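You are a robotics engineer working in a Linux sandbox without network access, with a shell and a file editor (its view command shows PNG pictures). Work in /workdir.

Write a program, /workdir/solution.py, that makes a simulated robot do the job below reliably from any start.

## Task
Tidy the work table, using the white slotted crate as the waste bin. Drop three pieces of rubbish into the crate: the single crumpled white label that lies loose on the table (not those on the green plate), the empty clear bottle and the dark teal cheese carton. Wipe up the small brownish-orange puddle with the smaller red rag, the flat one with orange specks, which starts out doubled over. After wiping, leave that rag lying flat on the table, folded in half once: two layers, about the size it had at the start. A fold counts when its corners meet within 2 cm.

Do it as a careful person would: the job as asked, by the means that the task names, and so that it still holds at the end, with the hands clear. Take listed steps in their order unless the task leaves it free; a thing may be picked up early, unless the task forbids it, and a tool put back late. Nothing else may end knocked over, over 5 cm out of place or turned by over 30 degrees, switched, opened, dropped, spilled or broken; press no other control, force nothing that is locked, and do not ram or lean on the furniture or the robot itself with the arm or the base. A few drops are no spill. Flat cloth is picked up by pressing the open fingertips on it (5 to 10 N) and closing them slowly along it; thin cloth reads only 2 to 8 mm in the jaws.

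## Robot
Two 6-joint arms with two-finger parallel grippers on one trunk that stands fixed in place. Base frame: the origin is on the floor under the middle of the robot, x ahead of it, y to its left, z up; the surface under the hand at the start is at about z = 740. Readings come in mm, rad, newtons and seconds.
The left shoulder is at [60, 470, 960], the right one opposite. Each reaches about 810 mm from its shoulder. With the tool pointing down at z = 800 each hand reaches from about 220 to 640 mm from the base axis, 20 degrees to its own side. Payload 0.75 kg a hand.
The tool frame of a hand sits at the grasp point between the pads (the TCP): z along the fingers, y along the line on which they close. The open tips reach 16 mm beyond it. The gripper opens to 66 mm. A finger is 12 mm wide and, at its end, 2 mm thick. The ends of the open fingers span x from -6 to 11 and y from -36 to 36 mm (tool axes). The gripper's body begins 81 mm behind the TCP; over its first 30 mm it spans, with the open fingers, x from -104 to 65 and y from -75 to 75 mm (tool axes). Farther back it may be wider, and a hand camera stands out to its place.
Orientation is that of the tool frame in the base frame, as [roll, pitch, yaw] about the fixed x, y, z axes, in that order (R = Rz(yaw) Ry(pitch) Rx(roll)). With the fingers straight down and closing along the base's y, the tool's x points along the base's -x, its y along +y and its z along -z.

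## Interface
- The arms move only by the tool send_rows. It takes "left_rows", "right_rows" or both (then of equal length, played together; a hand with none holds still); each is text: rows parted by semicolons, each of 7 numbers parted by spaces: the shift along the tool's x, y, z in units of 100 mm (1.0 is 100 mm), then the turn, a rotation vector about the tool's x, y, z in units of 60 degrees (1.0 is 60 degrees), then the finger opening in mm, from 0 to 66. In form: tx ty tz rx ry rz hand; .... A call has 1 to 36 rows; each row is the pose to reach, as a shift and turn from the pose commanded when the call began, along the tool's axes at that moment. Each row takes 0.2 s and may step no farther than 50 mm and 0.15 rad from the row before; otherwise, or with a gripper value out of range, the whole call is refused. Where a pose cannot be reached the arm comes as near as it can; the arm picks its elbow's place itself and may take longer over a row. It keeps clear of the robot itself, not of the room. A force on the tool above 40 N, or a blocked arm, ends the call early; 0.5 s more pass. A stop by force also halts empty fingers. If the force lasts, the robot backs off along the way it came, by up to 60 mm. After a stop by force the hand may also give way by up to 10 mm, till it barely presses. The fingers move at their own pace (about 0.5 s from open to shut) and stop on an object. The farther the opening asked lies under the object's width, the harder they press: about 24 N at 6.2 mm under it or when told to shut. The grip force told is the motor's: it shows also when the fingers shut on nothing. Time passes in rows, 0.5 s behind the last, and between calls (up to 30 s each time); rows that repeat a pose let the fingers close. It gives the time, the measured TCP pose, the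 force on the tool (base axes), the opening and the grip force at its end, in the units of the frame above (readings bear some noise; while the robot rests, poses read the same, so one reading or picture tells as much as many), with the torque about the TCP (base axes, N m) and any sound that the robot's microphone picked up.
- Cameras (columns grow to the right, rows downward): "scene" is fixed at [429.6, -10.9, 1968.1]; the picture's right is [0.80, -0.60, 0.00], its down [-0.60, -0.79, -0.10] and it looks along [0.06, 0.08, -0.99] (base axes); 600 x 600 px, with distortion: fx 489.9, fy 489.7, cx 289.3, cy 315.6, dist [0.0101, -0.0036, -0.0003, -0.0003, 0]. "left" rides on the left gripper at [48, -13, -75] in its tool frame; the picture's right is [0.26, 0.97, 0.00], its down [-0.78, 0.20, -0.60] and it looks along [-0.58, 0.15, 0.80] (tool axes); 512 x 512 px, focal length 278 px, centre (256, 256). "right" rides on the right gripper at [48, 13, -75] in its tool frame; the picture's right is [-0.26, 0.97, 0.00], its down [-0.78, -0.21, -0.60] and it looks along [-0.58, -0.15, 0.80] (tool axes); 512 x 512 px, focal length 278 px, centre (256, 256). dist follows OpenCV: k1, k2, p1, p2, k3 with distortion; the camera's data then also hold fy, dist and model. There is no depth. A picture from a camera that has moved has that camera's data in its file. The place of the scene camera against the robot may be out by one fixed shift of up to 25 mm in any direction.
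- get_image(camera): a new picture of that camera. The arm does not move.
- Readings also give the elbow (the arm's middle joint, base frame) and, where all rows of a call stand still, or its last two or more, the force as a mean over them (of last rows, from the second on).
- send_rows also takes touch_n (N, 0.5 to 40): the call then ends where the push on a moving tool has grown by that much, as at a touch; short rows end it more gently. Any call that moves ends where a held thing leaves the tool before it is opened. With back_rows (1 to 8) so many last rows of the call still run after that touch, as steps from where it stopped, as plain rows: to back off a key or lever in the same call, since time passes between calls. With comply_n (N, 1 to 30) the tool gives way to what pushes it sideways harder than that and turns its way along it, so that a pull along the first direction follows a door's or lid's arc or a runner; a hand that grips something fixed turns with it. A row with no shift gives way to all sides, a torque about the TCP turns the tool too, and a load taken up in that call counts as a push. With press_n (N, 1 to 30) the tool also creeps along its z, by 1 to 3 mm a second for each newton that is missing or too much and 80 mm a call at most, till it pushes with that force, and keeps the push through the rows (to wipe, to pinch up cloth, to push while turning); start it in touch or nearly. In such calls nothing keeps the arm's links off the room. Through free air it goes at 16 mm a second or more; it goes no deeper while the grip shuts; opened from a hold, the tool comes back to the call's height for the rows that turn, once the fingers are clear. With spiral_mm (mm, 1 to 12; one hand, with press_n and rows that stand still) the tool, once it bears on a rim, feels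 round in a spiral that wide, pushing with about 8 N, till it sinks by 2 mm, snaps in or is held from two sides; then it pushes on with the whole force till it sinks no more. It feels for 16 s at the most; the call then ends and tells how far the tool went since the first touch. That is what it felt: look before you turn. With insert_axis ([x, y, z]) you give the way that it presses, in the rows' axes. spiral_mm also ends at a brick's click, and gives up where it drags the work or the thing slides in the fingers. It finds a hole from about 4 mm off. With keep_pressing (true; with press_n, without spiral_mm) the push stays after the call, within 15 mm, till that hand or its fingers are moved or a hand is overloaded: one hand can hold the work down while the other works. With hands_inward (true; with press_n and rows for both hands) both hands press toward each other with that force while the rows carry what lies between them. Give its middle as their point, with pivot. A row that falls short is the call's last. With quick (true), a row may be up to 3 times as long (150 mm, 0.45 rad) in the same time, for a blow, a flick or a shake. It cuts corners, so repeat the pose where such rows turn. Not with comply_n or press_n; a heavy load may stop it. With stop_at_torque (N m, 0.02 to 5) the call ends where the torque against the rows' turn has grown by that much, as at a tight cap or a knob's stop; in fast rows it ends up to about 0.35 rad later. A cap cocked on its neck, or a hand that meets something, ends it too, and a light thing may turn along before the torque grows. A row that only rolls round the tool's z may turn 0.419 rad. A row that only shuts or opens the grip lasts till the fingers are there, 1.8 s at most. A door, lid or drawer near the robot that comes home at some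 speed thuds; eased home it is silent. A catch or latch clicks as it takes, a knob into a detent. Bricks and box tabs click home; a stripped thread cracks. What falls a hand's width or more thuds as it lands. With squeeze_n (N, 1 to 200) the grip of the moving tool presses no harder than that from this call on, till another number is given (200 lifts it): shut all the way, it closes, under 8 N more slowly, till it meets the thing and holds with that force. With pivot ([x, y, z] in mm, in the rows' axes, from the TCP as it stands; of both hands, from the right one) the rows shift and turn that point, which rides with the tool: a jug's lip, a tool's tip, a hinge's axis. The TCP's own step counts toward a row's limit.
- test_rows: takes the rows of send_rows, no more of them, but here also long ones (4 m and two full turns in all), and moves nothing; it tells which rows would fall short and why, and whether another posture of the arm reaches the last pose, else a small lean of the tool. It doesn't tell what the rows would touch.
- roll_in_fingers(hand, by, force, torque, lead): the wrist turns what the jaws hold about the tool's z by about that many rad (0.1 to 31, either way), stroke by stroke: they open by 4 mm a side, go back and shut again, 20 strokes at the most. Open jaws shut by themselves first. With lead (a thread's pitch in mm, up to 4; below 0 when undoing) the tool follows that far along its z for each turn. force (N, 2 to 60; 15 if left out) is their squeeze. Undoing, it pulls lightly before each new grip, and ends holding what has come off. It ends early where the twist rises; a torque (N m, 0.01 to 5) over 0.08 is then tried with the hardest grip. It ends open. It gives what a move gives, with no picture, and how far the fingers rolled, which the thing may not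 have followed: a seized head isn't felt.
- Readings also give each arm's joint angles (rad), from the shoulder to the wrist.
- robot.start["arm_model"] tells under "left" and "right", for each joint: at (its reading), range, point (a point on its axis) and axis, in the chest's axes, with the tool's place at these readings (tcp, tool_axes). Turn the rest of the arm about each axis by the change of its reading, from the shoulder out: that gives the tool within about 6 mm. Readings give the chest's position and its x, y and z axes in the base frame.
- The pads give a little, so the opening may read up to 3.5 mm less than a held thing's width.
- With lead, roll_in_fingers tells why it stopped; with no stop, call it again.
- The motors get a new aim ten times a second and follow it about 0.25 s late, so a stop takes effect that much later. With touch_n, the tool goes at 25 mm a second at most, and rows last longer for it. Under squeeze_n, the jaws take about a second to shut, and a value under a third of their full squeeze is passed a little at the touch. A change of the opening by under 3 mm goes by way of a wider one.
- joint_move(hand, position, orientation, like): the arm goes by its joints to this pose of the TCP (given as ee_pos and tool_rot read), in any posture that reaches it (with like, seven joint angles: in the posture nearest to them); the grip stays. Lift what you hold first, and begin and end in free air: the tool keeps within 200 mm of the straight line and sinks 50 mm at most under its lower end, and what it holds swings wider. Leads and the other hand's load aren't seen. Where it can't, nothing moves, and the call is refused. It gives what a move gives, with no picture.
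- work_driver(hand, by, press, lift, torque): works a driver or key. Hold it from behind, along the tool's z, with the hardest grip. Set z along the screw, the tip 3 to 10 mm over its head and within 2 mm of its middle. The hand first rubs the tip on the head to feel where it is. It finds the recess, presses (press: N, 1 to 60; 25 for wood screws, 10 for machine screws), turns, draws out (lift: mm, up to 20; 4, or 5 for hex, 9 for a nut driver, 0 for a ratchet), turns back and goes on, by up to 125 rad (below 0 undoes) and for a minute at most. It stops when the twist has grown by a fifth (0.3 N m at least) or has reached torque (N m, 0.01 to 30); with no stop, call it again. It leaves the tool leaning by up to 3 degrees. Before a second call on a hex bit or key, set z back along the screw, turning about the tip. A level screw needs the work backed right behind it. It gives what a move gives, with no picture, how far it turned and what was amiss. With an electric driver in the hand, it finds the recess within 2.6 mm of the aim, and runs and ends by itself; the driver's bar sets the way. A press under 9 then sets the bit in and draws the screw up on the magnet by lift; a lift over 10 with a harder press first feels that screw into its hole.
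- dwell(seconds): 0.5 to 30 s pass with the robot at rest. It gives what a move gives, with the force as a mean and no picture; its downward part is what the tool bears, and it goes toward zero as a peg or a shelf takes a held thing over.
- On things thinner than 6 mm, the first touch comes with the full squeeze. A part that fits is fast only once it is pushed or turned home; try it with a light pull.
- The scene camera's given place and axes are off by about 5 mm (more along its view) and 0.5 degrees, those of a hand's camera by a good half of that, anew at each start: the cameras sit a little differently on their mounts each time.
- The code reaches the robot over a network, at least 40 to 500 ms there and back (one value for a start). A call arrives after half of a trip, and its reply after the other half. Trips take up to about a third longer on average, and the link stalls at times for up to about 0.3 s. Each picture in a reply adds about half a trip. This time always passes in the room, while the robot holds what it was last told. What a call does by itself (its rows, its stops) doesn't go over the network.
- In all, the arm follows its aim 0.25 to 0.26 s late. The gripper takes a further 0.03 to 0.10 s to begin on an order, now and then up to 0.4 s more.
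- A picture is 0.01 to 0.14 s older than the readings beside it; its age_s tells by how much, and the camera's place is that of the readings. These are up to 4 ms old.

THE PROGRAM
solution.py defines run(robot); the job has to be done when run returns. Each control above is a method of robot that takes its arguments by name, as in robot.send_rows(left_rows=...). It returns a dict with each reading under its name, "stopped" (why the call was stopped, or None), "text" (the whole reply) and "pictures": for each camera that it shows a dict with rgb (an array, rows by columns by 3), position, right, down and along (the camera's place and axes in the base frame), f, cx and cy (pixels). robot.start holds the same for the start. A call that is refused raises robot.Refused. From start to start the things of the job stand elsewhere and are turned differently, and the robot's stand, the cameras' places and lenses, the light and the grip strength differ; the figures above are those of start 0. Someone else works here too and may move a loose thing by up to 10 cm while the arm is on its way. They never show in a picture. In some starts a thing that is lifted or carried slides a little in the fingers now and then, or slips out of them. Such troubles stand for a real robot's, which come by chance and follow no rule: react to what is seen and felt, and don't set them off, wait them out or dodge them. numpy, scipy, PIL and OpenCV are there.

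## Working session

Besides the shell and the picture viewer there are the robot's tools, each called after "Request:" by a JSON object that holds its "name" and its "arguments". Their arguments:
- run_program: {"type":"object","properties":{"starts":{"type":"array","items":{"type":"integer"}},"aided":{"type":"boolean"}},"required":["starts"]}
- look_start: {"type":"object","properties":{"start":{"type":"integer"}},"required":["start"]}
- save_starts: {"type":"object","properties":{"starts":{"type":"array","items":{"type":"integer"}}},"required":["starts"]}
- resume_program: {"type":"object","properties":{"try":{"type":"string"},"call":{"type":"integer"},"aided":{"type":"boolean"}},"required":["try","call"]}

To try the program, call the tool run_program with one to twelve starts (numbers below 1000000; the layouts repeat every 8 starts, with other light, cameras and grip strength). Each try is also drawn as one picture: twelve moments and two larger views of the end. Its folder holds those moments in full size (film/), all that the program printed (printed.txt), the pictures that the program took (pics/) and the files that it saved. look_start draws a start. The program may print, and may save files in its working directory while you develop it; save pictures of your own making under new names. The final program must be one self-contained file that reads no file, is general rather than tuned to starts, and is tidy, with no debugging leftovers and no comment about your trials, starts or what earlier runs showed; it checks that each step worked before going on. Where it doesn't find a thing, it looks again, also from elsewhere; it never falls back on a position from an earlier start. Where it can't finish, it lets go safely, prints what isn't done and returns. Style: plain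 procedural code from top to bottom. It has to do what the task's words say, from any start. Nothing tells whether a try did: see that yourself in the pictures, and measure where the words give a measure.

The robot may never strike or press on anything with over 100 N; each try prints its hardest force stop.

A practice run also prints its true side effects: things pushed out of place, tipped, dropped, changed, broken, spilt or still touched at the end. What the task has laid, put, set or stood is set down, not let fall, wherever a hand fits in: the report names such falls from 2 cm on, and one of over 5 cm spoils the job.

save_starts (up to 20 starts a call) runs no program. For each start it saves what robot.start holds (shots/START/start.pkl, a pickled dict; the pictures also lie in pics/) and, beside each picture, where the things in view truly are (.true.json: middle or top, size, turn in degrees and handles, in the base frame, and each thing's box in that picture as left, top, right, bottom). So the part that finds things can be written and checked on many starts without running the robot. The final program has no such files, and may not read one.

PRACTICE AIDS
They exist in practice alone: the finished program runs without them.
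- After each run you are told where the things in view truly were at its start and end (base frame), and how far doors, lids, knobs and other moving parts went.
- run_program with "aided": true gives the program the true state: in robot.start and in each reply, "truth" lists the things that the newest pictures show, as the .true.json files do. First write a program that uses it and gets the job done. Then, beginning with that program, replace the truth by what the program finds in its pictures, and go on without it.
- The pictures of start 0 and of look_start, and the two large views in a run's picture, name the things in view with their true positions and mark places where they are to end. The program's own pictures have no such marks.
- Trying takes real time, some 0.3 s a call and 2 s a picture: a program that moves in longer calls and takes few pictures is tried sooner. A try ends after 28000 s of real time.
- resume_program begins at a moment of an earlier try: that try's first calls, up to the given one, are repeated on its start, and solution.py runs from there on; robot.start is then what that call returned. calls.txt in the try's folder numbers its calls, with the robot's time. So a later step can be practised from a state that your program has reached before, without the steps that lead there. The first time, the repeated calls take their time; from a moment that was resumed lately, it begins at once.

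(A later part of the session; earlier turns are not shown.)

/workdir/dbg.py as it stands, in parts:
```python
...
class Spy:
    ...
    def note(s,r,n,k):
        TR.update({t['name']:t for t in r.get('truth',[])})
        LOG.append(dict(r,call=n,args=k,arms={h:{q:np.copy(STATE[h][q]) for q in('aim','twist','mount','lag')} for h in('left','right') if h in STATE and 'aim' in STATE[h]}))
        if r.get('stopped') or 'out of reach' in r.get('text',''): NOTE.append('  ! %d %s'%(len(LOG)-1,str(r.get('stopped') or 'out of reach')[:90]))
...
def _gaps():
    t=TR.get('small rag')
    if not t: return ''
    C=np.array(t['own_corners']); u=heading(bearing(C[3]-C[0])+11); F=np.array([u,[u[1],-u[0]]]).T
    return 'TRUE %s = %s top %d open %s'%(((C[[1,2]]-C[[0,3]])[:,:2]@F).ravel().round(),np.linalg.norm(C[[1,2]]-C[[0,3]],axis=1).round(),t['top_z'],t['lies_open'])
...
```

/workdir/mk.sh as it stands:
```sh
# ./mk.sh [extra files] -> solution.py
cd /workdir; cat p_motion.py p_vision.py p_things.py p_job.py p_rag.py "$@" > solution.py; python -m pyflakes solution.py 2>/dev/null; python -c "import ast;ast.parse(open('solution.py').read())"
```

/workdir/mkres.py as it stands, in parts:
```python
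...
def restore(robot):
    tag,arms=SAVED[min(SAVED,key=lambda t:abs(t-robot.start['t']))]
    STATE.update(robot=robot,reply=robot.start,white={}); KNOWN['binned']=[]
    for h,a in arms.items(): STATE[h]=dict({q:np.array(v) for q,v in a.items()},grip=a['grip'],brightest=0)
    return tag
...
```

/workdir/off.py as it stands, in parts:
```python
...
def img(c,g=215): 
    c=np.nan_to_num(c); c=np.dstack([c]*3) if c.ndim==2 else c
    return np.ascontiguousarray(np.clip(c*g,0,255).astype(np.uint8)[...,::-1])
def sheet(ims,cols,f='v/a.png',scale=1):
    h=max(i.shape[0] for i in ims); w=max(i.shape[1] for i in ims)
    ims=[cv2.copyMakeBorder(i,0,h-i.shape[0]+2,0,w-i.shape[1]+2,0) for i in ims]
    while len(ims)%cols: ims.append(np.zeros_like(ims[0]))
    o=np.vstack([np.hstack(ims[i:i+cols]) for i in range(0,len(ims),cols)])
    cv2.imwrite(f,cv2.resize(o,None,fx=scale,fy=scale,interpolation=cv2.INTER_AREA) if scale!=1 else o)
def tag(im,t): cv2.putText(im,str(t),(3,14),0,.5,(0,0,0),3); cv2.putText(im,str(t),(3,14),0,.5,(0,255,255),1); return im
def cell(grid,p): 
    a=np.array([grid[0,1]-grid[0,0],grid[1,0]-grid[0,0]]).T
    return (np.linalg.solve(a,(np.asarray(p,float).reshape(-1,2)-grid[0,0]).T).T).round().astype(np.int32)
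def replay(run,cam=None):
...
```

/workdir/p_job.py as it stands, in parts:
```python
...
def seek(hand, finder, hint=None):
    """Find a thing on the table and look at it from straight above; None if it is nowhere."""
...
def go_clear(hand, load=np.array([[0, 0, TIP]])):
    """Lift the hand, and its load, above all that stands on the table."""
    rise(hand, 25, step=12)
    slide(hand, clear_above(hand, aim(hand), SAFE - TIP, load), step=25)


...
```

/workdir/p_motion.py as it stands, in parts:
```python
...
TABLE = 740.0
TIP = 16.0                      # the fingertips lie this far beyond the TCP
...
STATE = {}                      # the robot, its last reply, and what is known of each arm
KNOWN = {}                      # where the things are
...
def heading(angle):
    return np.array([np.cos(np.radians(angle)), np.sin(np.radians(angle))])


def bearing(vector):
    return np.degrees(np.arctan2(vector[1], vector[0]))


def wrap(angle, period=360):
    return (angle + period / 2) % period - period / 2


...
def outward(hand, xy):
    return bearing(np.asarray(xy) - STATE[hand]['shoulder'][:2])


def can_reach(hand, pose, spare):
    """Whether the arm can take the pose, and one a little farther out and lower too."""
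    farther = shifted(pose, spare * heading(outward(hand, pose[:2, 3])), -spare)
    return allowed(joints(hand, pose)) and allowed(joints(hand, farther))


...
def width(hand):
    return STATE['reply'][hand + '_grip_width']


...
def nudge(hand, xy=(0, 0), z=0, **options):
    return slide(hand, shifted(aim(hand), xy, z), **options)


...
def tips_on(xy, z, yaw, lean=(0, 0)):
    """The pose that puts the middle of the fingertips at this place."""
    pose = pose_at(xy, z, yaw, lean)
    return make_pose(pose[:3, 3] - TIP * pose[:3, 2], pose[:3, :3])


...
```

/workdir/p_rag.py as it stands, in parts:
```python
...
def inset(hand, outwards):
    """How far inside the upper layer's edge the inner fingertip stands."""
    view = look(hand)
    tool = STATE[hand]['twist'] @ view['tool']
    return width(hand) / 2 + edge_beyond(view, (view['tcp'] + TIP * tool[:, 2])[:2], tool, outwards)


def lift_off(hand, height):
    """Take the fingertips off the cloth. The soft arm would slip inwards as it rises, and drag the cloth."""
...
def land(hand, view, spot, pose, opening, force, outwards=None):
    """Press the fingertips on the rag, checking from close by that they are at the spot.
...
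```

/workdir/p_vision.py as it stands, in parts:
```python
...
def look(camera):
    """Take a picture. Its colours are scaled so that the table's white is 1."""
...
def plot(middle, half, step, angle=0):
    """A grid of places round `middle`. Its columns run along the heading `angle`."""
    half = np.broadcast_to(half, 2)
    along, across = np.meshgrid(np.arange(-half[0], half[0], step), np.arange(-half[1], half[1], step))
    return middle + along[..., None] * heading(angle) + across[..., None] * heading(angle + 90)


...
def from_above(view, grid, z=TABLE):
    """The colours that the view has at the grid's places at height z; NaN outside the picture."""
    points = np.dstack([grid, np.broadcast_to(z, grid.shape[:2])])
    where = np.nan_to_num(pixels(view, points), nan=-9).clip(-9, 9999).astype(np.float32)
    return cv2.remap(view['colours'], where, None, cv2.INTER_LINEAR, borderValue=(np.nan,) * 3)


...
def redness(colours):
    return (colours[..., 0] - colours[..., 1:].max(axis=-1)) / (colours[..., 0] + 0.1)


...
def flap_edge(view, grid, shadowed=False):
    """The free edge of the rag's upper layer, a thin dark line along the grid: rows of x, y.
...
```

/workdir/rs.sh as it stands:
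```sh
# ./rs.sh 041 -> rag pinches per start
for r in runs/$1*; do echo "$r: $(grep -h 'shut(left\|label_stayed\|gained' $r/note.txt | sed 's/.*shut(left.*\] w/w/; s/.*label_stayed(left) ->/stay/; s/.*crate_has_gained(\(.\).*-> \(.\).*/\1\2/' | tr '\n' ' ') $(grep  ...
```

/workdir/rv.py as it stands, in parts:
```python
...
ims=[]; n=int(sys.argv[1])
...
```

Request:
{"name": "run_program", "arguments": {"starts": [168,169,170,171,172,173], "aided": true}}

```text
start 168: the program ran to its end; ended at 123 s after 72 calls; force stops 0; side effects: none; picture: runs/041_start168/film.png
truly, at the start (base frame, mm): crumpled label middle [360.0, 200.0, 742.0], its own corners [[342.0, 220.0, 740.0], [338.0, 184.0, 742.0], [378.0, 180.0, 742.0], [382.0, 216.0, 740.0]], 100% lying open; slotted crate middle [785.0, 331.0, 812.0], turned -6.0 degrees; empty bottle middle [432.0, 248.0, 817.0], turned -44.0 degrees; cheese carton middle [320.0, 100.0, 757.0], turned -90.0 degrees; small rag middle [380.0, -20.0, 742.0], its own corners [[278.0, -24.0, 740.0], [300.0, -20.0, 743.0], [465.0, -64.0, 744.0], [446.0, -92.0, 740.0]], 69% lying open; white work table top [588.0, -83.0, 740.0], turned -90.0 degrees; bottle cap middle [432.0, 248.0, 888.0], turned -44.0 degrees; paper label middle [526.0, -175.0, 750.0], its own corners [[505.0, -192.0, 756.0], [510.0, -152.0, 756.0], [548.0, -157.0, 746.0], [543.0, -197.0, 745.0]], 100% lying open; paper label middle [542.0, -141.0, 751.0], its own corners [[557.0, -165.0, 745.0], [565.0, -126.0, 748.0], [528.0, -119.0, 762.0], [518.0, -157.0, 753.0]], 100% lying open; paper label middle [540.0, -151.0, 751.0], its own corners [[516.0, -141.0, 761.0], [552.0, -126.0, 752.0], [566.0, -162.0, 746.0], [528.0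, -177.0, 749.0]], 100% lying open; glue cap middle [461.0, -271.0, 753.0], turned -56.0 degrees; paper label middle [537.0, -206.0, 748.0], its own corners [[516.0, -188.0, 753.0], [520.0, -228.0, 753.0], [559.0, -223.0, 746.0], [554.0, -184.0, 743.0]], 100% lying open; paper label middle [581.0, -115.0, 750.0], its own corners [[608.0, -107.0, 750.0], [573.0, -89.0, 759.0], [554.0, -123.0, 751.0], [589.0, -141.0, 743.0]], 100% lying open; paper label middle [565.0, -163.0, 745.0], its own corners [[575.0, -189.0, 744.0], [591.0, -152.0, 744.0], [554.0, -137.0, 749.0], [539.0, -174.0, 748.0]], 100% lying open; paper label middle [554.0, -193.0, 745.0], its own corners [[566.0, -219.0, 744.0], [529.0, -205.0, 750.0], [543.0, -167.0, 746.0], [580.0, -182.0, 743.0]], 100% lying open; bottle cap middle [690.0, -64.0, 888.0], turned -94.0 degrees
truly, at the end (base frame, mm): crumpled label middle [360.0, 200.0, 742.0], its own corners [[342.0, 220.0, 740.0], [338.0, 184.0, 742.0], [378.0, 180.0, 742.0], [382.0, 216.0, 740.0]], 100% lying open; slotted crate middle [785.0, 331.0, 812.0], turned -6.0 degrees; empty bottle middle [432.0, 248.0, 817.0], turned -44.0 degrees; cheese carton middle [320.0, 100.0, 757.0], turned -90.0 degrees; small rag middle [325.0, -222.0, 743.0], its own corners [[227.0, -229.0, 740.0], [240.0, -227.0, 742.0], [402.0, -279.0, 744.0], [395.0, -283.0, 740.0]], 60% lying open; white work table top [588.0, -83.0, 740.0], turned -90.0 degrees; glue cap middle [461.0, -271.0, 753.0], turned -56.0 degrees; paper label middle [526.0, -175.0, 750.0], its own corners [[505.0, -192.0, 756.0], [510.0, -152.0, 756.0], [548.0, -157.0, 746.0], [543.0, -197.0, 745.0]], 100% lying open; paper label middle [537.0, -206.0, 748.0], its own corners [[516.0, -188.0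, 753.0], [520.0, -228.0, 753.0], [559.0, -223.0, 746.0], [554.0, -184.0, 743.0]], 100% lying open; paper label middle [545.0, -218.0, 748.0], its own corners [[521.0, -204.0, 751.0], [531.0, -242.0, 753.0], [569.0, -233.0, 746.0], [559.0, -194.0, 745.0]], 100% lying open; paper label middle [540.0, -151.0, 751.0], its own corners [[516.0, -141.0, 761.0], [552.0, -126.0, 752.0], [566.0, -162.0, 746.0], [528.0, -177.0, 749.0]], 100% lying open; paper label middle [542.0, -141.0, 751.0], its own corners [[557.0, -165.0, 745.0], [565.0, -126.0, 748.0], [528.0, -119.0, 762.0], [518.0, -157.0, 753.0]], 100% lying open; paper label middle [553.0, -232.0, 749.0], its own corners [[565.0, -207.0, 746.0], [528.0, -219.0, 752.0], [542.0, -256.0, 757.0], [578.0, -244.0, 746.0]], 100% lying open; paper label middle [556.0, -237.0, 748.0], its own corners [[583.0, -243.0, 744.0], [562.0, -210.0, 743.0], [529.0, -231.0, 751.0], [551.0, -265.0, 753.0]], 100% lying open; paper label middle [554.0, -193.0, 745.0], its own corners [[566.0, -219.0, 744.0], [529.0, -205.0, 750.0], [543.0, -167.0, 746.0], [580.0, -182.0, 743.0]], 100% lying open; paper label middle [565.0, -163.0, 745.0], its own corners [[575.0, -189.0, 744.0], [591.0, -152.0, 744.0], [554.0, -137.0, 749.0], [539.0, -174.0, 748.0]], 100% lying open
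10.2 11.0 1.5 g 17.0 1|
TRUE [13. -4.  6. -5.] = [13.  9.] top 757 open 0.6 calls 73 cpu 5

start 169: the program ran to its end; ended at 282 s after 189 calls; force stops 0; side effects: none; picture: runs/041_start169/film.png
truly, at the start (base frame, mm): crumpled label middle [360.0, 250.0, 742.0], its own corners [[342.0, 270.0, 740.0], [338.0, 233.0, 742.0], [378.0, 230.0, 742.0], [382.0, 266.0, 740.0]], 100% lying open; slotted crate middle [785.0, 295.0, 812.0], turned -91.0 degrees; empty bottle middle [426.0, 203.0, 817.0], turned -29.0 degrees; cheese carton middle [320.0, 150.0, 757.0], turned -90.0 degrees; small rag middle [380.0, 30.0, 742.0], its own corners [[278.0, 26.0, 740.0], [300.0, 30.0, 743.0], [465.0, -14.0, 744.0], [446.0, -42.0, 740.0]], 69% lying open; white work table top [587.0, -34.0, 740.0], turned -90.0 degrees; bottle cap middle [426.0, 203.0, 888.0], turned -29.0 degrees; glue cap middle [461.0, -221.0, 753.0], turned -57.0 degrees; paper label middle [526.0, -125.0, 750.0], its own corners [[505.0, -142.0, 756.0], [510.0, -103.0, 756.0], [548.0, -107.0, 746.0], [543.0, -147.0, 745.0]], 100% lying open; paper label middle [542.0, -92.0, 751.0], its own corners [[557.0, -115.0, 745.0], [565.0, -76.0, 748.0], [528.0, -70.0, 762.0], [518.0, -107.0, 753.0]], 100% lying open; paper label middle [540.0, -102.0, 751.0], its own corners [[516.0, -91.0, 761.0], [552.0, -76.0, 752.0], [566.0, -113.0, 746.0], [528.0, -127.0, 749.0]], 100% lying open; paper label middle [537.0, -156.0, 748.0], its own corners [[516.0, -138.0, 753.0], [520.0, -178.0, 753.0], [559.0, -174.0, 746.0], [554.0, -134.0, 743.0]], 100% lying open; paper label middle [545.0, -169.0, 748.0], its own corners [[521.0, -154.0, 751.0], [531.0, -193.0, 753.0], [569.0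, -183.0, 746.0], [559.0, -144.0, 745.0]], 100% lying open; paper label middle [554.0, -143.0, 745.0], its own corners [[566.0, -169.0, 744.0], [529.0, -155.0, 750.0], [543.0, -118.0, 746.0], [580.0, -132.0, 743.0]], 100% lying open; paper label middle [565.0, -113.0, 745.0], its own corners [[575.0, -139.0, 744.0], [591.0, -102.0, 744.0], [554.0, -87.0, 749.0], [539.0, -124.0, 748.0]], 100% lying open; paper label middle [581.0, -65.0, 750.0], its own corners [[608.0, -57.0, 750.0], [573.0, -39.0, 759.0], [554.0, -73.0, 751.0], [589.0, -91.0, 743.0]], 100% lying open
truly, at the end (base frame, mm): crumpled label middle [360.0, 250.0, 742.0], its own corners [[342.0, 270.0, 740.0], [338.0, 233.0, 742.0], [378.0, 230.0, 742.0], [382.0, 266.0, 740.0]], 100% lying open; slotted crate middle [785.0, 295.0, 812.0], turned -91.0 degrees; empty bottle middle [426.0, 203.0, 817.0], turned -29.0 degrees; cheese carton middle [320.0, 150.0, 757.0], turned -90.0 degrees; small rag middle [326.0, -183.0, 743.0], its own corners [[229.0, -187.0, 740.0], [248.0, -194.0, 743.0], [400.0, -244.0, 743.0], [397.0, -241.0, 740.0]], 57% lying open; white work table top [587.0, -34.0, 740.0], turned -90.0 degrees; glue cap middle [461.0, -221.0, 753.0], turned -57.0 degrees; paper label middle [526.0, -125.0, 750.0], its own corners [[505.0, -142.0, 756.0], [510.0, -103.0, 756.0], [548.0, -107.0, 746.0], [543.0, -147.0, 745.0]], 100% lying open; paper label middle [537.0, -156.0, 748.0], its own corners [[516.0, -138.0, 753.0], [520.0, -178.0, 753.0], [559.0, -174.0, 746.0], [554.0, -134.0, 743.0]], 100% lying open; paper label middle [545.0, -169.0, 748.0], its own corners [[521.0, -154.0, 751.0], [531.0, -193.0, 753.0], [569.0, -183.0, 746.0], [559.0, -144.0, 745.0]], 100% lying open;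 paper label middle [540.0, -102.0, 751.0], its own corners [[516.0, -91.0, 761.0], [552.0, -76.0, 752.0], [566.0, -113.0, 746.0], [528.0, -127.0, 749.0]], 100% lying open; paper label middle [553.0, -182.0, 749.0], its own corners [[565.0, -157.0, 746.0], [528.0, -169.0, 752.0], [542.0, -206.0, 757.0], [578.0, -195.0, 746.0]], 100% lying open; paper label middle [542.0, -92.0, 751.0], its own corners [[557.0, -115.0, 745.0], [565.0, -76.0, 748.0], [528.0, -70.0, 762.0], [518.0, -107.0, 753.0]], 100% lying open; paper label middle [556.0, -187.0, 748.0], its own corners [[583.0, -194.0, 744.0], [562.0, -160.0, 743.0], [529.0, -181.0, 751.0], [551.0, -215.0, 753.0]], 100% lying open; paper label middle [554.0, -143.0, 745.0], its own corners [[566.0, -169.0, 744.0], [529.0, -155.0, 750.0], [543.0, -118.0, 746.0], [580.0, -132.0, 743.0]], 100% lying open; paper label middle [570.0, -171.0, 745.0], its own corners [[575.0, -199.0, 747.0], [598.0, -166.0, 743.0], [565.0, -143.0, 744.0], [543.0, -176.0, 749.0]], 100% lying open
8.9 9.1 11.1 0.9 g 21.1 1| 7.8 5.7 5.9 12.1 None| 5.9 8.0 1.8 g 27.3 2| 9.7 1.5 g 0.1 0|
TRUE [20.  5.  3.  3.] = [20.  5.] top 756 open 0.57 calls 190 cpu 11

start 170: the program ran to its end; ended at 131 s after 96 calls; force stops 0; side effects: none; picture: runs/041_start170/film.png
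truly, at the start (base frame, mm): crumpled label middle [360.0, 250.0, 742.0], its own corners [[342.0, 270.0, 740.0], [338.0, 234.0, 742.0], [378.0, 230.0, 742.0], [382.0, 266.0, 740.0]], 100% lying open; slotted crate middle [751.0, 270.0, 812.0], turned 91.0 degrees; empty bottle middle [428.0, 197.0, 817.0], turned -171.0 degrees; cheese carton middle [320.0, 150.0, 757.0], turned -90.0 degrees; small rag middle [380.0, 30.0, 742.0], its own corners [[278.0, 26.0, 740.0], [300.0, 30.0, 743.0], [465.0, -14.0, 744.0], [446.0, -42.0, 740.0]], 69% lying open; white work table top [588.0, -33.0, 740.0], turned -90.0 degrees; bottle cap middle [428.0, 197.0, 888.0], turned -171.0 degrees; glue cap middle [461.0, -221.0, 753.0], turned -56.0 degrees; paper label middle [526.0, -125.0, 750.0], its own corners [[505.0, -142.0, 756.0], [510.0, -102.0, 756.0], [548.0, -107.0, 746.0], [543.0, -147.0, 745.0]], 100% lying open; paper label middle [540.0, -101.0, 751.0], its own corners [[516.0, -91.0, 761.0], [552.0, -76.0, 752.0], [566.0, -112.0, 746.0], [528.0, -127.0, 749.0]], 100% lying open; paper label middle [542.0, -91.0, 751.0], its own corners [[557.0, -115.0, 745.0], [565.0, -76.0, 748.0], [528.0, -69.0, 762.0], [518.0, -107.0, 753.0]], 100% lying open; paper label middle [537.0, -156.0, 748.0], its own corners [[516.0, -138.0, 753.0], [520.0, -178.0, 753.0], [559.0, -173.0, 746.0], [554.0, -134.0, 743.0]], 100% lying open; paper label middle [545.0, -168.0, 748.0], its own corners [[521.0, -154.0, 751.0], [531.0, -192.0, 753.0], [569.0, -183.0, 746.0], [559.0, -144.0, 745.0]], 100% lying open; paper label middle [554.0, -143.0, 745.0], its own corners [[566.0, -169.0, 744.0], [529.0, -155.0, 750.0], [543.0, -117.0, 746.0], [580.0, -132.0, 743.0]], 100% lying open;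 paper label middle [565.0, -113.0, 745.0], its own corners [[575.0, -139.0, 744.0], [591.0, -102.0, 744.0], [554.0, -87.0, 749.0], [539.0, -124.0, 748.0]], 100% lying open; paper label middle [567.0, -119.0, 746.0], its own corners [[545.0, -137.0, 746.0], [585.0, -141.0, 744.0], [589.0, -101.0, 745.0], [549.0, -98.0, 749.0]], 100% lying open
truly, at the end (base frame, mm): crumpled label middle [360.0, 250.0, 742.0], its own corners [[342.0, 270.0, 740.0], [338.0, 234.0, 742.0], [378.0, 230.0, 742.0], [382.0, 266.0, 740.0]], 100% lying open; slotted crate middle [751.0, 270.0, 812.0], turned 91.0 degrees; empty bottle middle [428.0, 197.0, 817.0], turned -171.0 degrees; cheese carton middle [320.0, 150.0, 757.0], turned -90.0 degrees; small rag middle [318.0, -170.0, 744.0], its own corners [[222.0, -186.0, 741.0], [233.0, -175.0, 742.0], [397.0, -219.0, 744.0], [392.0, -228.0, 740.0]], 59% lying open; white work table top [588.0, -33.0, 740.0], turned -90.0 degrees; glue cap middle [461.0, -221.0, 753.0], turned -56.0 degrees; paper label middle [526.0, -125.0, 750.0], its own corners [[505.0, -142.0, 756.0], [510.0, -102.0, 756.0], [548.0, -107.0, 746.0], [543.0, -147.0, 745.0]], 100% lying open; paper label middle [537.0, -156.0, 748.0], its own corners [[516.0, -138.0, 753.0], [520.0, -178.0, 753.0], [559.0, -173.0, 746.0], [554.0, -134.0, 743.0]], 100% lying open; paper label middle [545.0, -168.0, 748.0], its own corners [[521.0, -154.0, 751.0], [531.0, -192.0, 753.0], [569.0, -183.0, 746.0], [559.0, -144.0, 745.0]], 100% lying open; paper label middle [540.0, -101.0, 751.0], its own corners [[516.0, -91.0, 761.0], [552.0, -76.0, 752.0], [566.0, -112.0, 746.0], [528.0, -127.0, 749.0]], 100% lying open; paper label middle [542.0, -91.0, 751.0], its own corners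 [[557.0, -115.0, 745.0], [565.0, -76.0, 748.0], [528.0, -69.0, 762.0], [518.0, -107.0, 753.0]], 100% lying open; paper label middle [553.0, -182.0, 749.0], its own corners [[565.0, -157.0, 746.0], [528.0, -169.0, 752.0], [542.0, -206.0, 757.0], [578.0, -194.0, 746.0]], 100% lying open; paper label middle [554.0, -143.0, 745.0], its own corners [[566.0, -169.0, 744.0], [529.0, -155.0, 750.0], [543.0, -117.0, 746.0], [580.0, -132.0, 743.0]], 100% lying open; paper label middle [556.0, -187.0, 748.0], its own corners [[583.0, -193.0, 744.0], [562.0, -160.0, 743.0], [529.0, -181.0, 751.0], [551.0, -215.0, 753.0]], 100% lying open; paper label middle [565.0, -113.0, 745.0], its own corners [[575.0, -139.0, 744.0], [591.0, -102.0, 744.0], [554.0, -87.0, 749.0], [539.0, -124.0, 748.0]], 100% lying open
9.8 9.5 11.0 1.4 g 23.4 1|
TRUE [ 10. -12.   5.  -9.] = [16. 11.] top 765 open 0.59 calls 97 cpu 5

start 171: the program ran to its end; ended at 159 s after 102 calls; force stops 0; side effects: none; picture: runs/041_start171/film.png
truly, at the start (base frame, mm): crumpled label middle [360.0, 200.0, 742.0], its own corners [[342.0, 220.0, 740.0], [338.0, 183.0, 742.0], [378.0, 180.0, 742.0], [382.0, 216.0, 740.0]], 100% lying open; slotted crate middle [751.0, 328.0, 812.0], turned -99.0 degrees; empty bottle middle [443.0, 228.0, 817.0], turned -32.0 degrees; cheese carton middle [320.0, 100.0, 757.0], turned -90.0 degrees; small rag middle [380.0, -20.0, 742.0], its own corners [[278.0, -24.0, 740.0], [300.0, -20.0, 743.0], [465.0, -64.0, 744.0], [446.0, -92.0, 740.0]], 69% lying open; white work table top [587.0, -84.0, 740.0], turned -90.0 degrees; bottle cap middle [443.0, 228.0, 888.0], turned -32.0 degrees; glue cap middle [461.0, -271.0, 753.0], turned -57.0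 degrees; paper label middle [526.0, -175.0, 750.0], its own corners [[505.0, -192.0, 756.0], [510.0, -153.0, 756.0], [548.0, -157.0, 746.0], [543.0, -197.0, 745.0]], 100% lying open; paper label middle [542.0, -142.0, 751.0], its own corners [[557.0, -165.0, 745.0], [565.0, -126.0, 748.0], [528.0, -120.0, 762.0], [518.0, -157.0, 753.0]], 100% lying open; paper label middle [540.0, -152.0, 751.0], its own corners [[516.0, -141.0, 761.0], [552.0, -126.0, 752.0], [566.0, -163.0, 746.0], [528.0, -177.0, 749.0]], 100% lying open; paper label middle [537.0, -206.0, 748.0], its own corners [[516.0, -188.0, 753.0], [520.0, -228.0, 753.0], [559.0, -224.0, 746.0], [554.0, -184.0, 743.0]], 100% lying open
truly, at the end (base frame, mm): crumpled label middle [360.0, 200.0, 742.0], its own corners [[342.0, 220.0, 740.0], [338.0, 183.0, 742.0], [378.0, 180.0, 742.0], [382.0, 216.0, 740.0]], 100% lying open; slotted crate middle [751.0, 328.0, 812.0], turned -99.0 degrees; empty bottle middle [443.0, 228.0, 817.0], turned -32.0 degrees; cheese carton middle [320.0, 100.0, 757.0], turned -90.0 degrees; small rag middle [329.0, -227.0, 743.0], its own corners [[230.0, -232.0, 740.0], [245.0, -232.0, 743.0], [407.0, -283.0, 744.0], [398.0, -288.0, 740.0]], 62% lying open; white work table top [587.0, -84.0, 740.0], turned -90.0 degrees; glue cap middle [461.0, -271.0, 753.0], turned -57.0 degrees; paper label middle [526.0, -175.0, 750.0], its own corners [[505.0, -192.0, 756.0], [510.0, -153.0, 756.0], [548.0, -157.0, 746.0], [543.0, -197.0, 745.0]], 100% lying open; paper label middle [537.0, -206.0, 748.0], its own corners [[516.0, -188.0, 753.0], [520.0, -228.0, 753.0], [559.0, -224.0, 746.0], [554.0, -184.0, 743.0]], 100% lying open; paper label middle [545.0, -219.0, 748.0], its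 own corners [[521.0, -204.0, 751.0], [531.0, -243.0, 753.0], [569.0, -233.0, 746.0], [559.0, -194.0, 745.0]], 100% lying open; paper label middle [540.0, -152.0, 751.0], its own corners [[516.0, -141.0, 761.0], [552.0, -126.0, 752.0], [566.0, -163.0, 746.0], [528.0, -177.0, 749.0]], 100% lying open; paper label middle [542.0, -142.0, 751.0], its own corners [[557.0, -165.0, 745.0], [565.0, -126.0, 748.0], [528.0, -120.0, 762.0], [518.0, -157.0, 753.0]], 100% lying open; paper label middle [553.0, -232.0, 749.0], its own corners [[565.0, -207.0, 746.0], [528.0, -219.0, 752.0], [542.0, -256.0, 757.0], [578.0, -245.0, 746.0]], 100% lying open; paper label middle [556.0, -237.0, 748.0], its own corners [[583.0, -244.0, 744.0], [562.0, -210.0, 743.0], [529.0, -231.0, 751.0], [551.0, -265.0, 753.0]], 100% lying open; paper label middle [554.0, -193.0, 745.0], its own corners [[566.0, -219.0, 744.0], [529.0, -205.0, 750.0], [543.0, -168.0, 746.0], [580.0, -182.0, 743.0]], 100% lying open; paper label middle [565.0, -163.0, 745.0], its own corners [[575.0, -189.0, 744.0], [591.0, -152.0, 744.0], [554.0, -137.0, 749.0], [539.0, -174.0, 748.0]], 100% lying open
10.3 10.9 1.8 g 0.6 0| 9.4 1.4 g 25.3 1|
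TRUE [15. -2.  8. -6.] = [15. 11.] top 753 open 0.62 calls 103 cpu 7

start 172: the program ran to its end; ended at 173 s after 104 calls; force stops 0; side effects: none; picture: runs/041_start172/film.png
truly, at the start (base frame, mm): crumpled label middle [360.0, 350.0, 742.0], its own corners [[342.0, 370.0, 740.0], [338.0, 334.0, 742.0], [378.0, 330.0, 742.0], [382.0, 366.0, 740.0]], 100% lying open; slotted crate middle [716.0, 372.0, 812.0], turned -90.0 degrees; empty bottle middle [411.0, 251.0, 817.0], turned 167.0 degrees; cheese carton middle [320.0, 250.0, 757.0], turned -90.0 degrees; small rag middle [380.0, 130.0, 742.0], its own corners [[278.0, 126.0, 740.0], [300.0, 130.0, 743.0], [465.0, 86.0, 744.0], [446.0, 58.0, 740.0]], 69% lying open; white work table top [588.0, 67.0, 740.0], turned -90.0 degrees; bottle cap middle [411.0, 251.0, 888.0], turned 167.0 degrees; large rag middle [320.0, -370.0, 751.0], its own corners [[279.0, -273.0, 740.0], [336.0, -466.0, 740.0], [389.0, -445.0, 740.0], [337.0, -270.0, 740.0]], 43% lying open; paper strip middle [551.0, -281.0, 740.0], its own corners [[562.0, -274.0, 741.0], [522.0, -284.0, 740.0], [524.0, -290.0, 740.0], [578.0, -281.0, 741.0]], 100% lying open; label sheet middle [701.0, -394.0, 741.0], its own corners [[560.0, -267.0, 740.0], [530.0, -475.0, 740.0], [840.0, -520.0, 746.0], [870.0, -313.0, 751.0]], 100% lying open; paper strip middle [706.0, -343.0, 741.0], its own corners [[593.0, -338.0, 741.0], [593.0, -341.0, 741.0], [815.0, -360.0, 744.0], [767.0, -340.0, 741.0]], 100% lying open
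truly, at the end (base frame, mm): crumpled label middle [360.0, 350.0, 742.0], its own corners [[342.0, 370.0, 740.0], [338.0, 334.0, 742.0], [378.0, 330.0, 742.0], [382.0, 366.0, 740.0]], 100% lying open; slotted crate middle [716.0, 372.0, 812.0], turned -90.0 degrees; empty bottle middle [411.0, 251.0, 817.0], turned 167.0 degrees; cheese carton middle [320.0, 250.0, 757.0], turned -90.0 degrees; small rag middle [317.0, -77.0, 743.0], its own corners [[220.0, -93.0, 740.0], [234.0, -87.0, 742.0], [401.0, -125.0, 745.0], [391.0, -135.0, 740.0]], 61% lying open; white work table top [588.0, 67.0, 740.0], turned -90.0 degrees; glue cap middle [461.0, -121.0, 753.0], turned -56.0 degrees; paper label middle [526.0, -25.0, 750.0], its own corners [[505.0, -42.0, 756.0], [510.0, -2.0, 756.0], [548.0, -7.0, 746.0], [543.0, -47.0, 745.0]], 100% lying open; paper label middle [537.0, -56.0, 748.0], its own corners [[516.0, -38.0, 753.0], [520.0, -78.0, 753.0], [559.0, -73.0, 746.0], [554.0, -34.0, 743.0]], 100% lying open; paper label middle [545.0, -68.0, 748.0], its own corners [[521.0, -54.0, 751.0], [531.0, -92.0, 753.0], [569.0, -83.0, 746.0], [559.0, -44.0, 745.0]], 100% lying open; paper label middle [540.0, -1.0, 751.0], its own corners [[516.0, 9.0, 761.0], [552.0, 24.0, 752.0], [566.0, -12.0, 746.0], [528.0, -27.0, 749.0]], 100% lying open; paper label middle [542.0, 9.0, 751.0], its own corners [[557.0, -15.0, 745.0], [565.0, 24.0, 748.0], [528.0, 31.0, 762.0], [518.0, -7.0, 753.0]], 100% lying open; paper label middle [553.0, -82.0, 749.0], its own corners [[565.0, -57.0, 746.0], [528.0, -69.0, 752.0], [542.0, -106.0, 757.0], [578.0, -94.0, 746.0]], 100% lying open; paper label middle [556.0, -87.0, 748.0], its own corners [[583.0, -93.0, 744.0], [562.0, -60.0,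 743.0], [529.0, -81.0, 751.0], [551.0, -115.0, 753.0]], 100% lying open; paper label middle [554.0, -43.0, 745.0], its own corners [[566.0, -69.0, 744.0], [529.0, -55.0, 750.0], [543.0, -17.0, 746.0], [580.0, -32.0, 743.0]], 100% lying open; paper label middle [565.0, -13.0, 745.0], its own corners [[575.0, -39.0, 744.0], [591.0, -2.0, 744.0], [554.0, 13.0, 749.0], [539.0, -24.0, 748.0]], 100% lying open
9.5 10.9 1.3 g 32.6 1| 9.8 0.6 g 33.3 1|
TRUE [ 14.  -7.   9. -10.] = [15. 15.] top 754 open 0.61 calls 105 cpu 7

start 173: the program ran to its end; ended at 108 s after 72 calls; force stops 0; side effects: none; picture: runs/041_start173/film.png
truly, at the start (base frame, mm): crumpled label middle [360.0, 200.0, 742.0], its own corners [[342.0, 220.0, 740.0], [338.0, 184.0, 742.0], [378.0, 180.0, 742.0], [382.0, 216.0, 740.0]], 100% lying open; slotted crate middle [708.0, 359.0, 812.0], turned -60.0 degrees; empty bottle middle [521.0, 8.0, 817.0], turned 78.0 degrees; cheese carton middle [320.0, 100.0, 757.0], turned -90.0 degrees; small rag middle [380.0, -20.0, 742.0], its own corners [[278.0, -24.0, 740.0], [300.0, -20.0, 743.0], [465.0, -64.0, 744.0], [446.0, -92.0, 740.0]], 69% lying open; white work table top [588.0, -83.0, 740.0], turned -90.0 degrees; bottle cap middle [521.0, 8.0, 888.0], turned 78.0 degrees; paper label middle [526.0, -175.0, 750.0], its own corners [[505.0, -192.0, 756.0], [510.0, -152.0, 756.0], [548.0, -157.0, 746.0], [543.0, -197.0, 745.0]], 100% lying open; paper label middle [542.0, -141.0, 751.0], its own corners [[557.0, -165.0, 745.0], [565.0, -126.0, 748.0], [528.0, -119.0, 762.0], [518.0, -157.0, 753.0]], 100% lying open; paper label middle [540.0, -151.0, 751.0], its own corners [[516.0, -141.0, 761.0], [552.0,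 -126.0, 752.0], [566.0, -162.0, 746.0], [528.0, -177.0, 749.0]], 100% lying open; glue cap middle [461.0, -271.0, 753.0], turned -56.0 degrees; paper label middle [537.0, -206.0, 748.0], its own corners [[516.0, -188.0, 753.0], [520.0, -228.0, 753.0], [559.0, -223.0, 746.0], [554.0, -184.0, 743.0]], 100% lying open; paper label middle [581.0, -115.0, 750.0], its own corners [[608.0, -107.0, 750.0], [573.0, -89.0, 759.0], [554.0, -123.0, 751.0], [589.0, -141.0, 743.0]], 100% lying open; paper label middle [565.0, -163.0, 745.0], its own corners [[575.0, -189.0, 744.0], [591.0, -152.0, 744.0], [554.0, -137.0, 749.0], [539.0, -174.0, 748.0]], 100% lying open; paper label middle [554.0, -193.0, 745.0], its own corners [[566.0, -219.0, 744.0], [529.0, -205.0, 750.0], [543.0, -167.0, 746.0], [580.0, -182.0, 743.0]], 100% lying open; bottle cap middle [690.0, -64.0, 888.0], turned -94.0 degrees
truly, at the end (base frame, mm): crumpled label middle [360.0, 200.0, 742.0], its own corners [[342.0, 220.0, 740.0], [338.0, 184.0, 742.0], [378.0, 180.0, 742.0], [382.0, 216.0, 740.0]], 100% lying open; slotted crate middle [708.0, 359.0, 812.0], turned -60.0 degrees; empty bottle middle [521.0, 8.0, 817.0], turned 78.0 degrees; cheese carton middle [320.0, 100.0, 757.0], turned -90.0 degrees; small rag middle [328.0, -223.0, 743.0], its own corners [[230.0, -227.0, 741.0], [242.0, -222.0, 742.0], [400.0, -284.0, 744.0], [397.0, -285.0, 740.0]], 59% lying open; white work table top [588.0, -83.0, 740.0], turned -90.0 degrees; glue cap middle [461.0, -271.0, 753.0], turned -56.0 degrees; paper label middle [526.0, -175.0, 750.0], its own corners [[505.0, -192.0, 756.0], [510.0, -152.0, 756.0], [548.0, -157.0, 746.0], [543.0, -197.0, 745.0]], 100% lying open; paper label middle [537.0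, -206.0, 748.0], its own corners [[516.0, -188.0, 753.0], [520.0, -228.0, 753.0], [559.0, -223.0, 746.0], [554.0, -184.0, 743.0]], 100% lying open; bottle cap middle [521.0, 8.0, 888.0], turned 78.0 degrees; paper label middle [545.0, -218.0, 748.0], its own corners [[521.0, -204.0, 751.0], [531.0, -242.0, 753.0], [569.0, -233.0, 746.0], [559.0, -194.0, 745.0]], 100% lying open; paper label middle [540.0, -151.0, 751.0], its own corners [[516.0, -141.0, 761.0], [552.0, -126.0, 752.0], [566.0, -162.0, 746.0], [528.0, -177.0, 749.0]], 100% lying open; paper label middle [542.0, -141.0, 751.0], its own corners [[557.0, -165.0, 745.0], [565.0, -126.0, 748.0], [528.0, -119.0, 762.0], [518.0, -157.0, 753.0]], 100% lying open; paper label middle [553.0, -232.0, 749.0], its own corners [[565.0, -207.0, 746.0], [528.0, -219.0, 752.0], [542.0, -256.0, 757.0], [578.0, -244.0, 746.0]], 100% lying open; paper label middle [556.0, -237.0, 748.0], its own corners [[583.0, -243.0, 744.0], [562.0, -210.0, 743.0], [529.0, -231.0, 751.0], [551.0, -265.0, 753.0]], 100% lying open; paper label middle [554.0, -193.0, 745.0], its own corners [[566.0, -219.0, 744.0], [529.0, -205.0, 750.0], [543.0, -167.0, 746.0], [580.0, -182.0, 743.0]], 100% lying open
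8.6 11.3 1.5 g 17.9 1|
TRUE [11. -7.  3. -1.] = [13.  5.] top 757 open 0.59 calls 73 cpu 4
```

```bash
cd /workdir; ./rs.sh 041 | head -14; python fp.py runs/041* | grep -v " shut \| pull " | head -24; cat > cu.py <<'E'
# usage: cu.py run -> close-up at every inset() with the traced edge
from off import *
import re
run=sys.argv[1]; N=open(run+'/note.txt').read(); I={int(a):b for a,b in re.findall(r'(\d+) t\d+ inset\(right\) -> (\S+)',N)}; ims=[]
for i,v,T in replay(run,'right'):
    if i not in I: continue
    w=width('right'); A=STATE['right']['twist']@v['tool']; tips=v['tcp']+TIP*A[:,2]; d=A[:,1]*(1 if A[1,1]<0 else -1)
    g=plot(tips[:2],(38,26),.3,bearing(d)+90); C=from_above(dict(v,colours=v['whole']),g,743); R=C[...,0]; med=np.nanmedian(R[redness(C)>.4]); im=img(np.dstack([(R/med-.35)/1.1]*3),255); im[~(redness(C)>.25)]=(120,60,0)
    for s in(-1,1): cv2.polylines(im,[cell(g,[tips[:2]+s*w/2*d[:2]+a*A[:2,0] for a in(-6,6)])],False,(0,255,0))
    near=heading(bearing(A[:,0])); e=flap_edge(v,plot(tips[:2]+11.5*near,(23.5,13),.5,bearing(near)),shadowed=True)
    for p in cell(g,e)[::4]: cv2.circle(im,tuple(p),0,(0,0,255),-1)
    ims.append(tag(im,'%d in %s'%(i,I[i])))
sheet(ims[int(sys.argv[2]):int(sys.argv[3])],5,'v/b.png')
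E
cat > vs.py <<'E'
import cv2,numpy as np
a,b=cv2.imread('/workdir/v/b.png'),cv2.imread('/workdir/v/a.png'); w=max(a.shape[1],b.shape[1])
cv2.imwrite('/workdir/v/c.png',np.vstack([cv2.copyMakeBorder(x,0,0,0,w-x.shape[1],0) for x in (a,b)]))
E
python cu.py runs/041_start169 0 10; python rv.py 3 runs/041_start169 runs/039_start140; python vs.py
```

```text
runs/041_start168:   [-0.7 -0.8 -0. ] [-1.7  3.5  1.1]
 10.2  11.0  x314 w 1.5 g17 S[14  8] T[13  9] 757
runs/041_start169:   [ 0.3  1.7 -0. ] [0.5 1.5 2.6]
 8.9  9.1  11.1  x318 w 0.9 g21 S[22  6] T[26  6] 756
 7.8  5.7  5.9  12.1  S[19  5] T[23  6] 755
 5.9  8.0  x281 w 1.8 g27 S[17  7] T[21  5] 756
 9.7  x335 w 1.5 g0 S[15  2] T[20  5] 756
runs/041_start170:   [-1.7 -3.  -0. ] [-1.7 -3.9  2.1]
 9.8  9.5  11.0  x310 w 1.4 g23 S[16 12] T[16 11] 765
runs/041_start171:   [-1.4 -2.2 -0. ] [ 4.3 -1.  -4.2]
 10.3  10.9  x318 w 1.8 g0 S[19 27] T[20 27] 752
 9.4  x315 w 1.4 g25 S[15 13] T[15 11] 753
runs/041_start172:   [ 0.9  0.7 -0. ] [-2.9  3.1  3.2]
 9.5  10.9  x301 w 1.3 g32 S[15 21] T[15 22] 765
041_start168 62 at [95. 42.] w 1.5 path -5,8,10 -7,13,8 -9,14,7
     free [ 2. 14. -6. 17. -7. 24.  1. -1.] z [0. 2. 4. 0.] top 757.0
041_start169 73 at [94. 34.] w 0.9 path -4,9,10 -7,13,8 -8,15,7
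     free [ 3. 11.  7. 22. -9. 29.  0.  0.] z [0. 3. 4. 0.] top 756.0
041_start169 163 at [60. 47.] w 1.8 path 
     free [ 0.  2. -2.  1.  0.  0. -0. -1.] z [0. 3. 4. 0.] top 756.0
041_start169 182 at [114.  49.] w 1.5 path 
     free [-2.  0. -3.  0. -1.  8. -2.  5.] z [0. 3. 3. 0.] top 756.0
041_start170 85 at [98. 39.] w 1.4 path -5,7,9 -9,11,7 -10,12,7 -11,14,7
     free [ 3. 16. -7. 11. -9. 19.  1. -1.] z [1. 2. 4. 0.] top 765.0
041_start171 74 at [95. 39.] w 1.8 path 
     free [ 0.  5.  0. 10. -0.  8.  0.  0.] z [0. 2. 5. 0.] top 752.0
041_start171 92 at [93. 46.] w 1.4 path -4,6,10 -6,8,9 -8,9,8
     free [ 1. 13. -5. 12. -3. 13.  3. -2.] z [0. 3. 4. 0.] top 753.0
041_start172 71 at [93. 33.] w 1.3 path -5,8,6 -8,13,6 -9,14,6
     free [ 4. 14. -6. 12. -4. 10.  0.  0.] z [4. 3. 4. 0.] top 765.0
041_start172 93 at [175.  56.] w 0.6 path -4,4,4 -6,9,4 -5,12,4 -5,14,6
     free [ -1. -12.   2.  -8.  -6.  20.  -6.  10.] z [0. 2. 5. 0.] top 754.0
041_start173 62 at [96. 40.] w 1.5 path -4,8,10 -8,13,9 -10,14,7
     free [ 2. 12. -7. 12. -9. 29.  1. -0.] z [1. 2. 4. 0.] top 757.0
```

View /workdir/v/c.png

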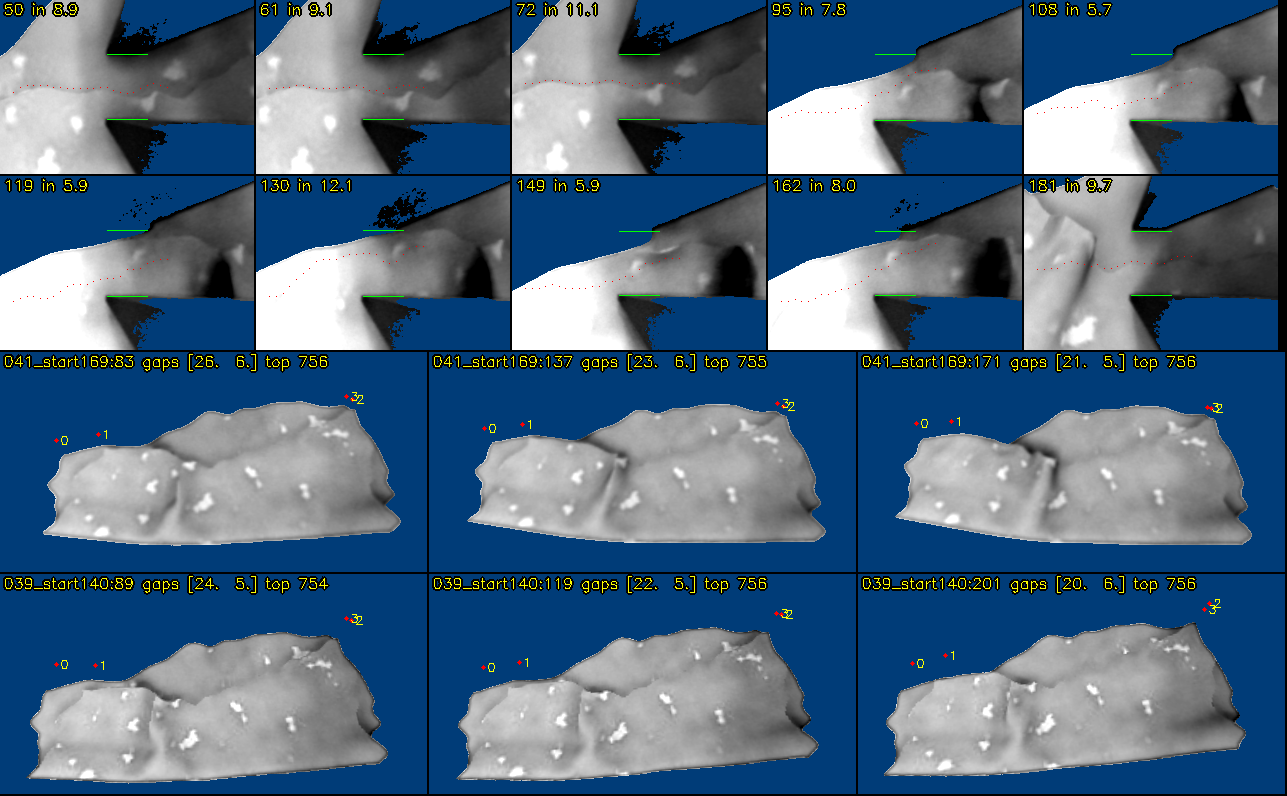

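```bash
cd /workdir && cat mkres.py; grep -n "marks_now" runs/041_start169/note.txt runs/039_start140/note.txt runs/040_start175/note.txt | cut -c1-90 | grep -v "^.*XX" | awk -F: '!s[$1]++'; grep "seek(right find_rag" runs/041_start169/note.txt | sed -n 4p;  grep "seek(right find_rag" runs/040_start175/note.txt | sed -n 4p
```

```text
# usage: mkres.py body.py run:k [run:k ...] -> solution.py that restores the program's state after call k (picked by the resumed time)
import pickle,sys,os,numpy as np
from scipy.spatial.transform import Rotation as R
S={}
for a in sys.argv[2:]:
    run,k=a.split(':'); k=int(k); L=pickle.load(open('runs/'+run+'/log.pkl','rb')); arms={}
    for h in('left','right'):
        arms[h]={q:np.array(v).tolist() for q,v in L[k+1]['arms'][h].items()}
        arms[h]['shoulder']=np.add(L[0]['chest position'],L[0]['arm_model'][h]['point'][1]).tolist()
        p=L[0]['pictures'][h]; C=np.eye(4); C[:3,:3]=np.transpose([p['right'],p['down'],p['along']]); C[:3,3]=p['position']; P=np.eye(4); P[:3,:3]=R.from_euler('xyz',L[0][h+'_tool_rot']).as_matrix(); P[:3,3]=L[0][h+'_ee_pos']; arms[h]['in_camera']=(np.linalg.inv(C)@P).tolist()
        g=[float(r['args'][h+'_rows'].split()[-1]) for r in L[:k+1] if h+'_rows' in r['args']]; arms[h]['grip']=g[-1] if g else 66
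    S[L[k]['t']]=(a,arms)
head='''

SAVED=%r
def restore(robot):
    tag,arms=SAVED[min(SAVED,key=lambda t:abs(t-robot.start['t']))]
    STATE.update(robot=robot,reply=robot.start,white={}); KNOWN['binned']=[]
    for h,a in arms.items(): STATE[h]=dict({q:np.array(v) for q,v in a.items()},grip=a['grip'],brightest=0)
    return tag
'''%S
open('/tmp/head.py','w').write(head); os.system('./mk.sh dbg.py /tmp/head.py '+sys.argv[1])
runs/041_start169/note.txt:23:83 t116 marks_now() -> seen [22.  6.] TRUE [25.  5.  4. -2.]
runs/039_start140/note.txt:21:89 t119 marks_now() -> seen [22.  2.] TRUE [23.  0.  3. -1.]
runs/040_start175/note.txt:57:178 t311 marks_now() -> seen [20.  9.] TRUE [22.  2.  9. -8.
83 t116 seek(right find_rag) -> {middle=[ 332.2 -179.2] long=212.4 short=82.4 angle=344.0 z=743.0} [ 330 -178  743]
178 t311 seek(right find_rag) -> {middle=[ 332.2 -235.4] long=210.8 short=85.0 angle=358.4 z=743.0} [ 329 -228  743]
```

```bash
cd /workdir && cat > x_sp.py <<'E'


def spread(hand, rag, U, n, roll, force, a, b):
    spot = rag['origin'] + U * rag['along'] + n * rag['across']
    yaw = outward(hand, spot) + wrap(rag['angle'] + 90 - outward(hand, spot), 180)
    poses = (tips_on(spot, TABLE, yaw, roll * rag['along'] + lean * heading(yaw)) for lean in range(0, 40, 4))
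    pose = next(pose for pose in poses if can_reach(hand, pose, 10))
    c0=np.array(TR['small rag']['own_corners']); F=np.array([rag['along'],rag['across']]).T
    rel=lambda: '%s top %d'%(((np.array(TR['small rag']['own_corners'])-c0)[:,:2]@F).ravel().round(),TR['small rag']['top_z'])
    ok=land(hand, rag['view'], spot, pose, a, force); r1=rel()
    nudge(hand, grip=b, rows=8, hold=1, press_n=force); r2=rel(); w=width(hand); look(hand)
    lift_off(hand, 12); go_clear(hand)
    rag=seek(hand,find_rag,rag)
    print('roll',roll,'F',force,'lean',int(np.degrees(np.arccos(-pose[2,2]))),ok,r1,'|',w,r2,'|',_gaps())
    return rag
def _run(robot):
    tag=restore(robot); KNOWN.update({'not done':{}}); look('right')
    c=np.array(TR['small rag']['centre'][:2])
    rag=seek('right',find_rag,dict(middle=c,z=743,angle=350,long=210)); print(tag,_gaps())
    roll,force={'041':(2,4),'039':(0,6),'040':(4,2)}[tag[:3]]
    rag=spread('right',rag,72,32,roll,force,44,66)
    rag=spread('right',rag,72,32,2,4,44,66)
E
python mkres.py x_sp.py 041_start169:83 039_start140:89 040_start175:178
```

```text
Traceback (most recent call last):
  File "/workdir/mkres.py", line 12, in <module>
    S[L[k]['t']]=(a,arms)
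      ~~~~^^^^^
KeyError: 't'
```

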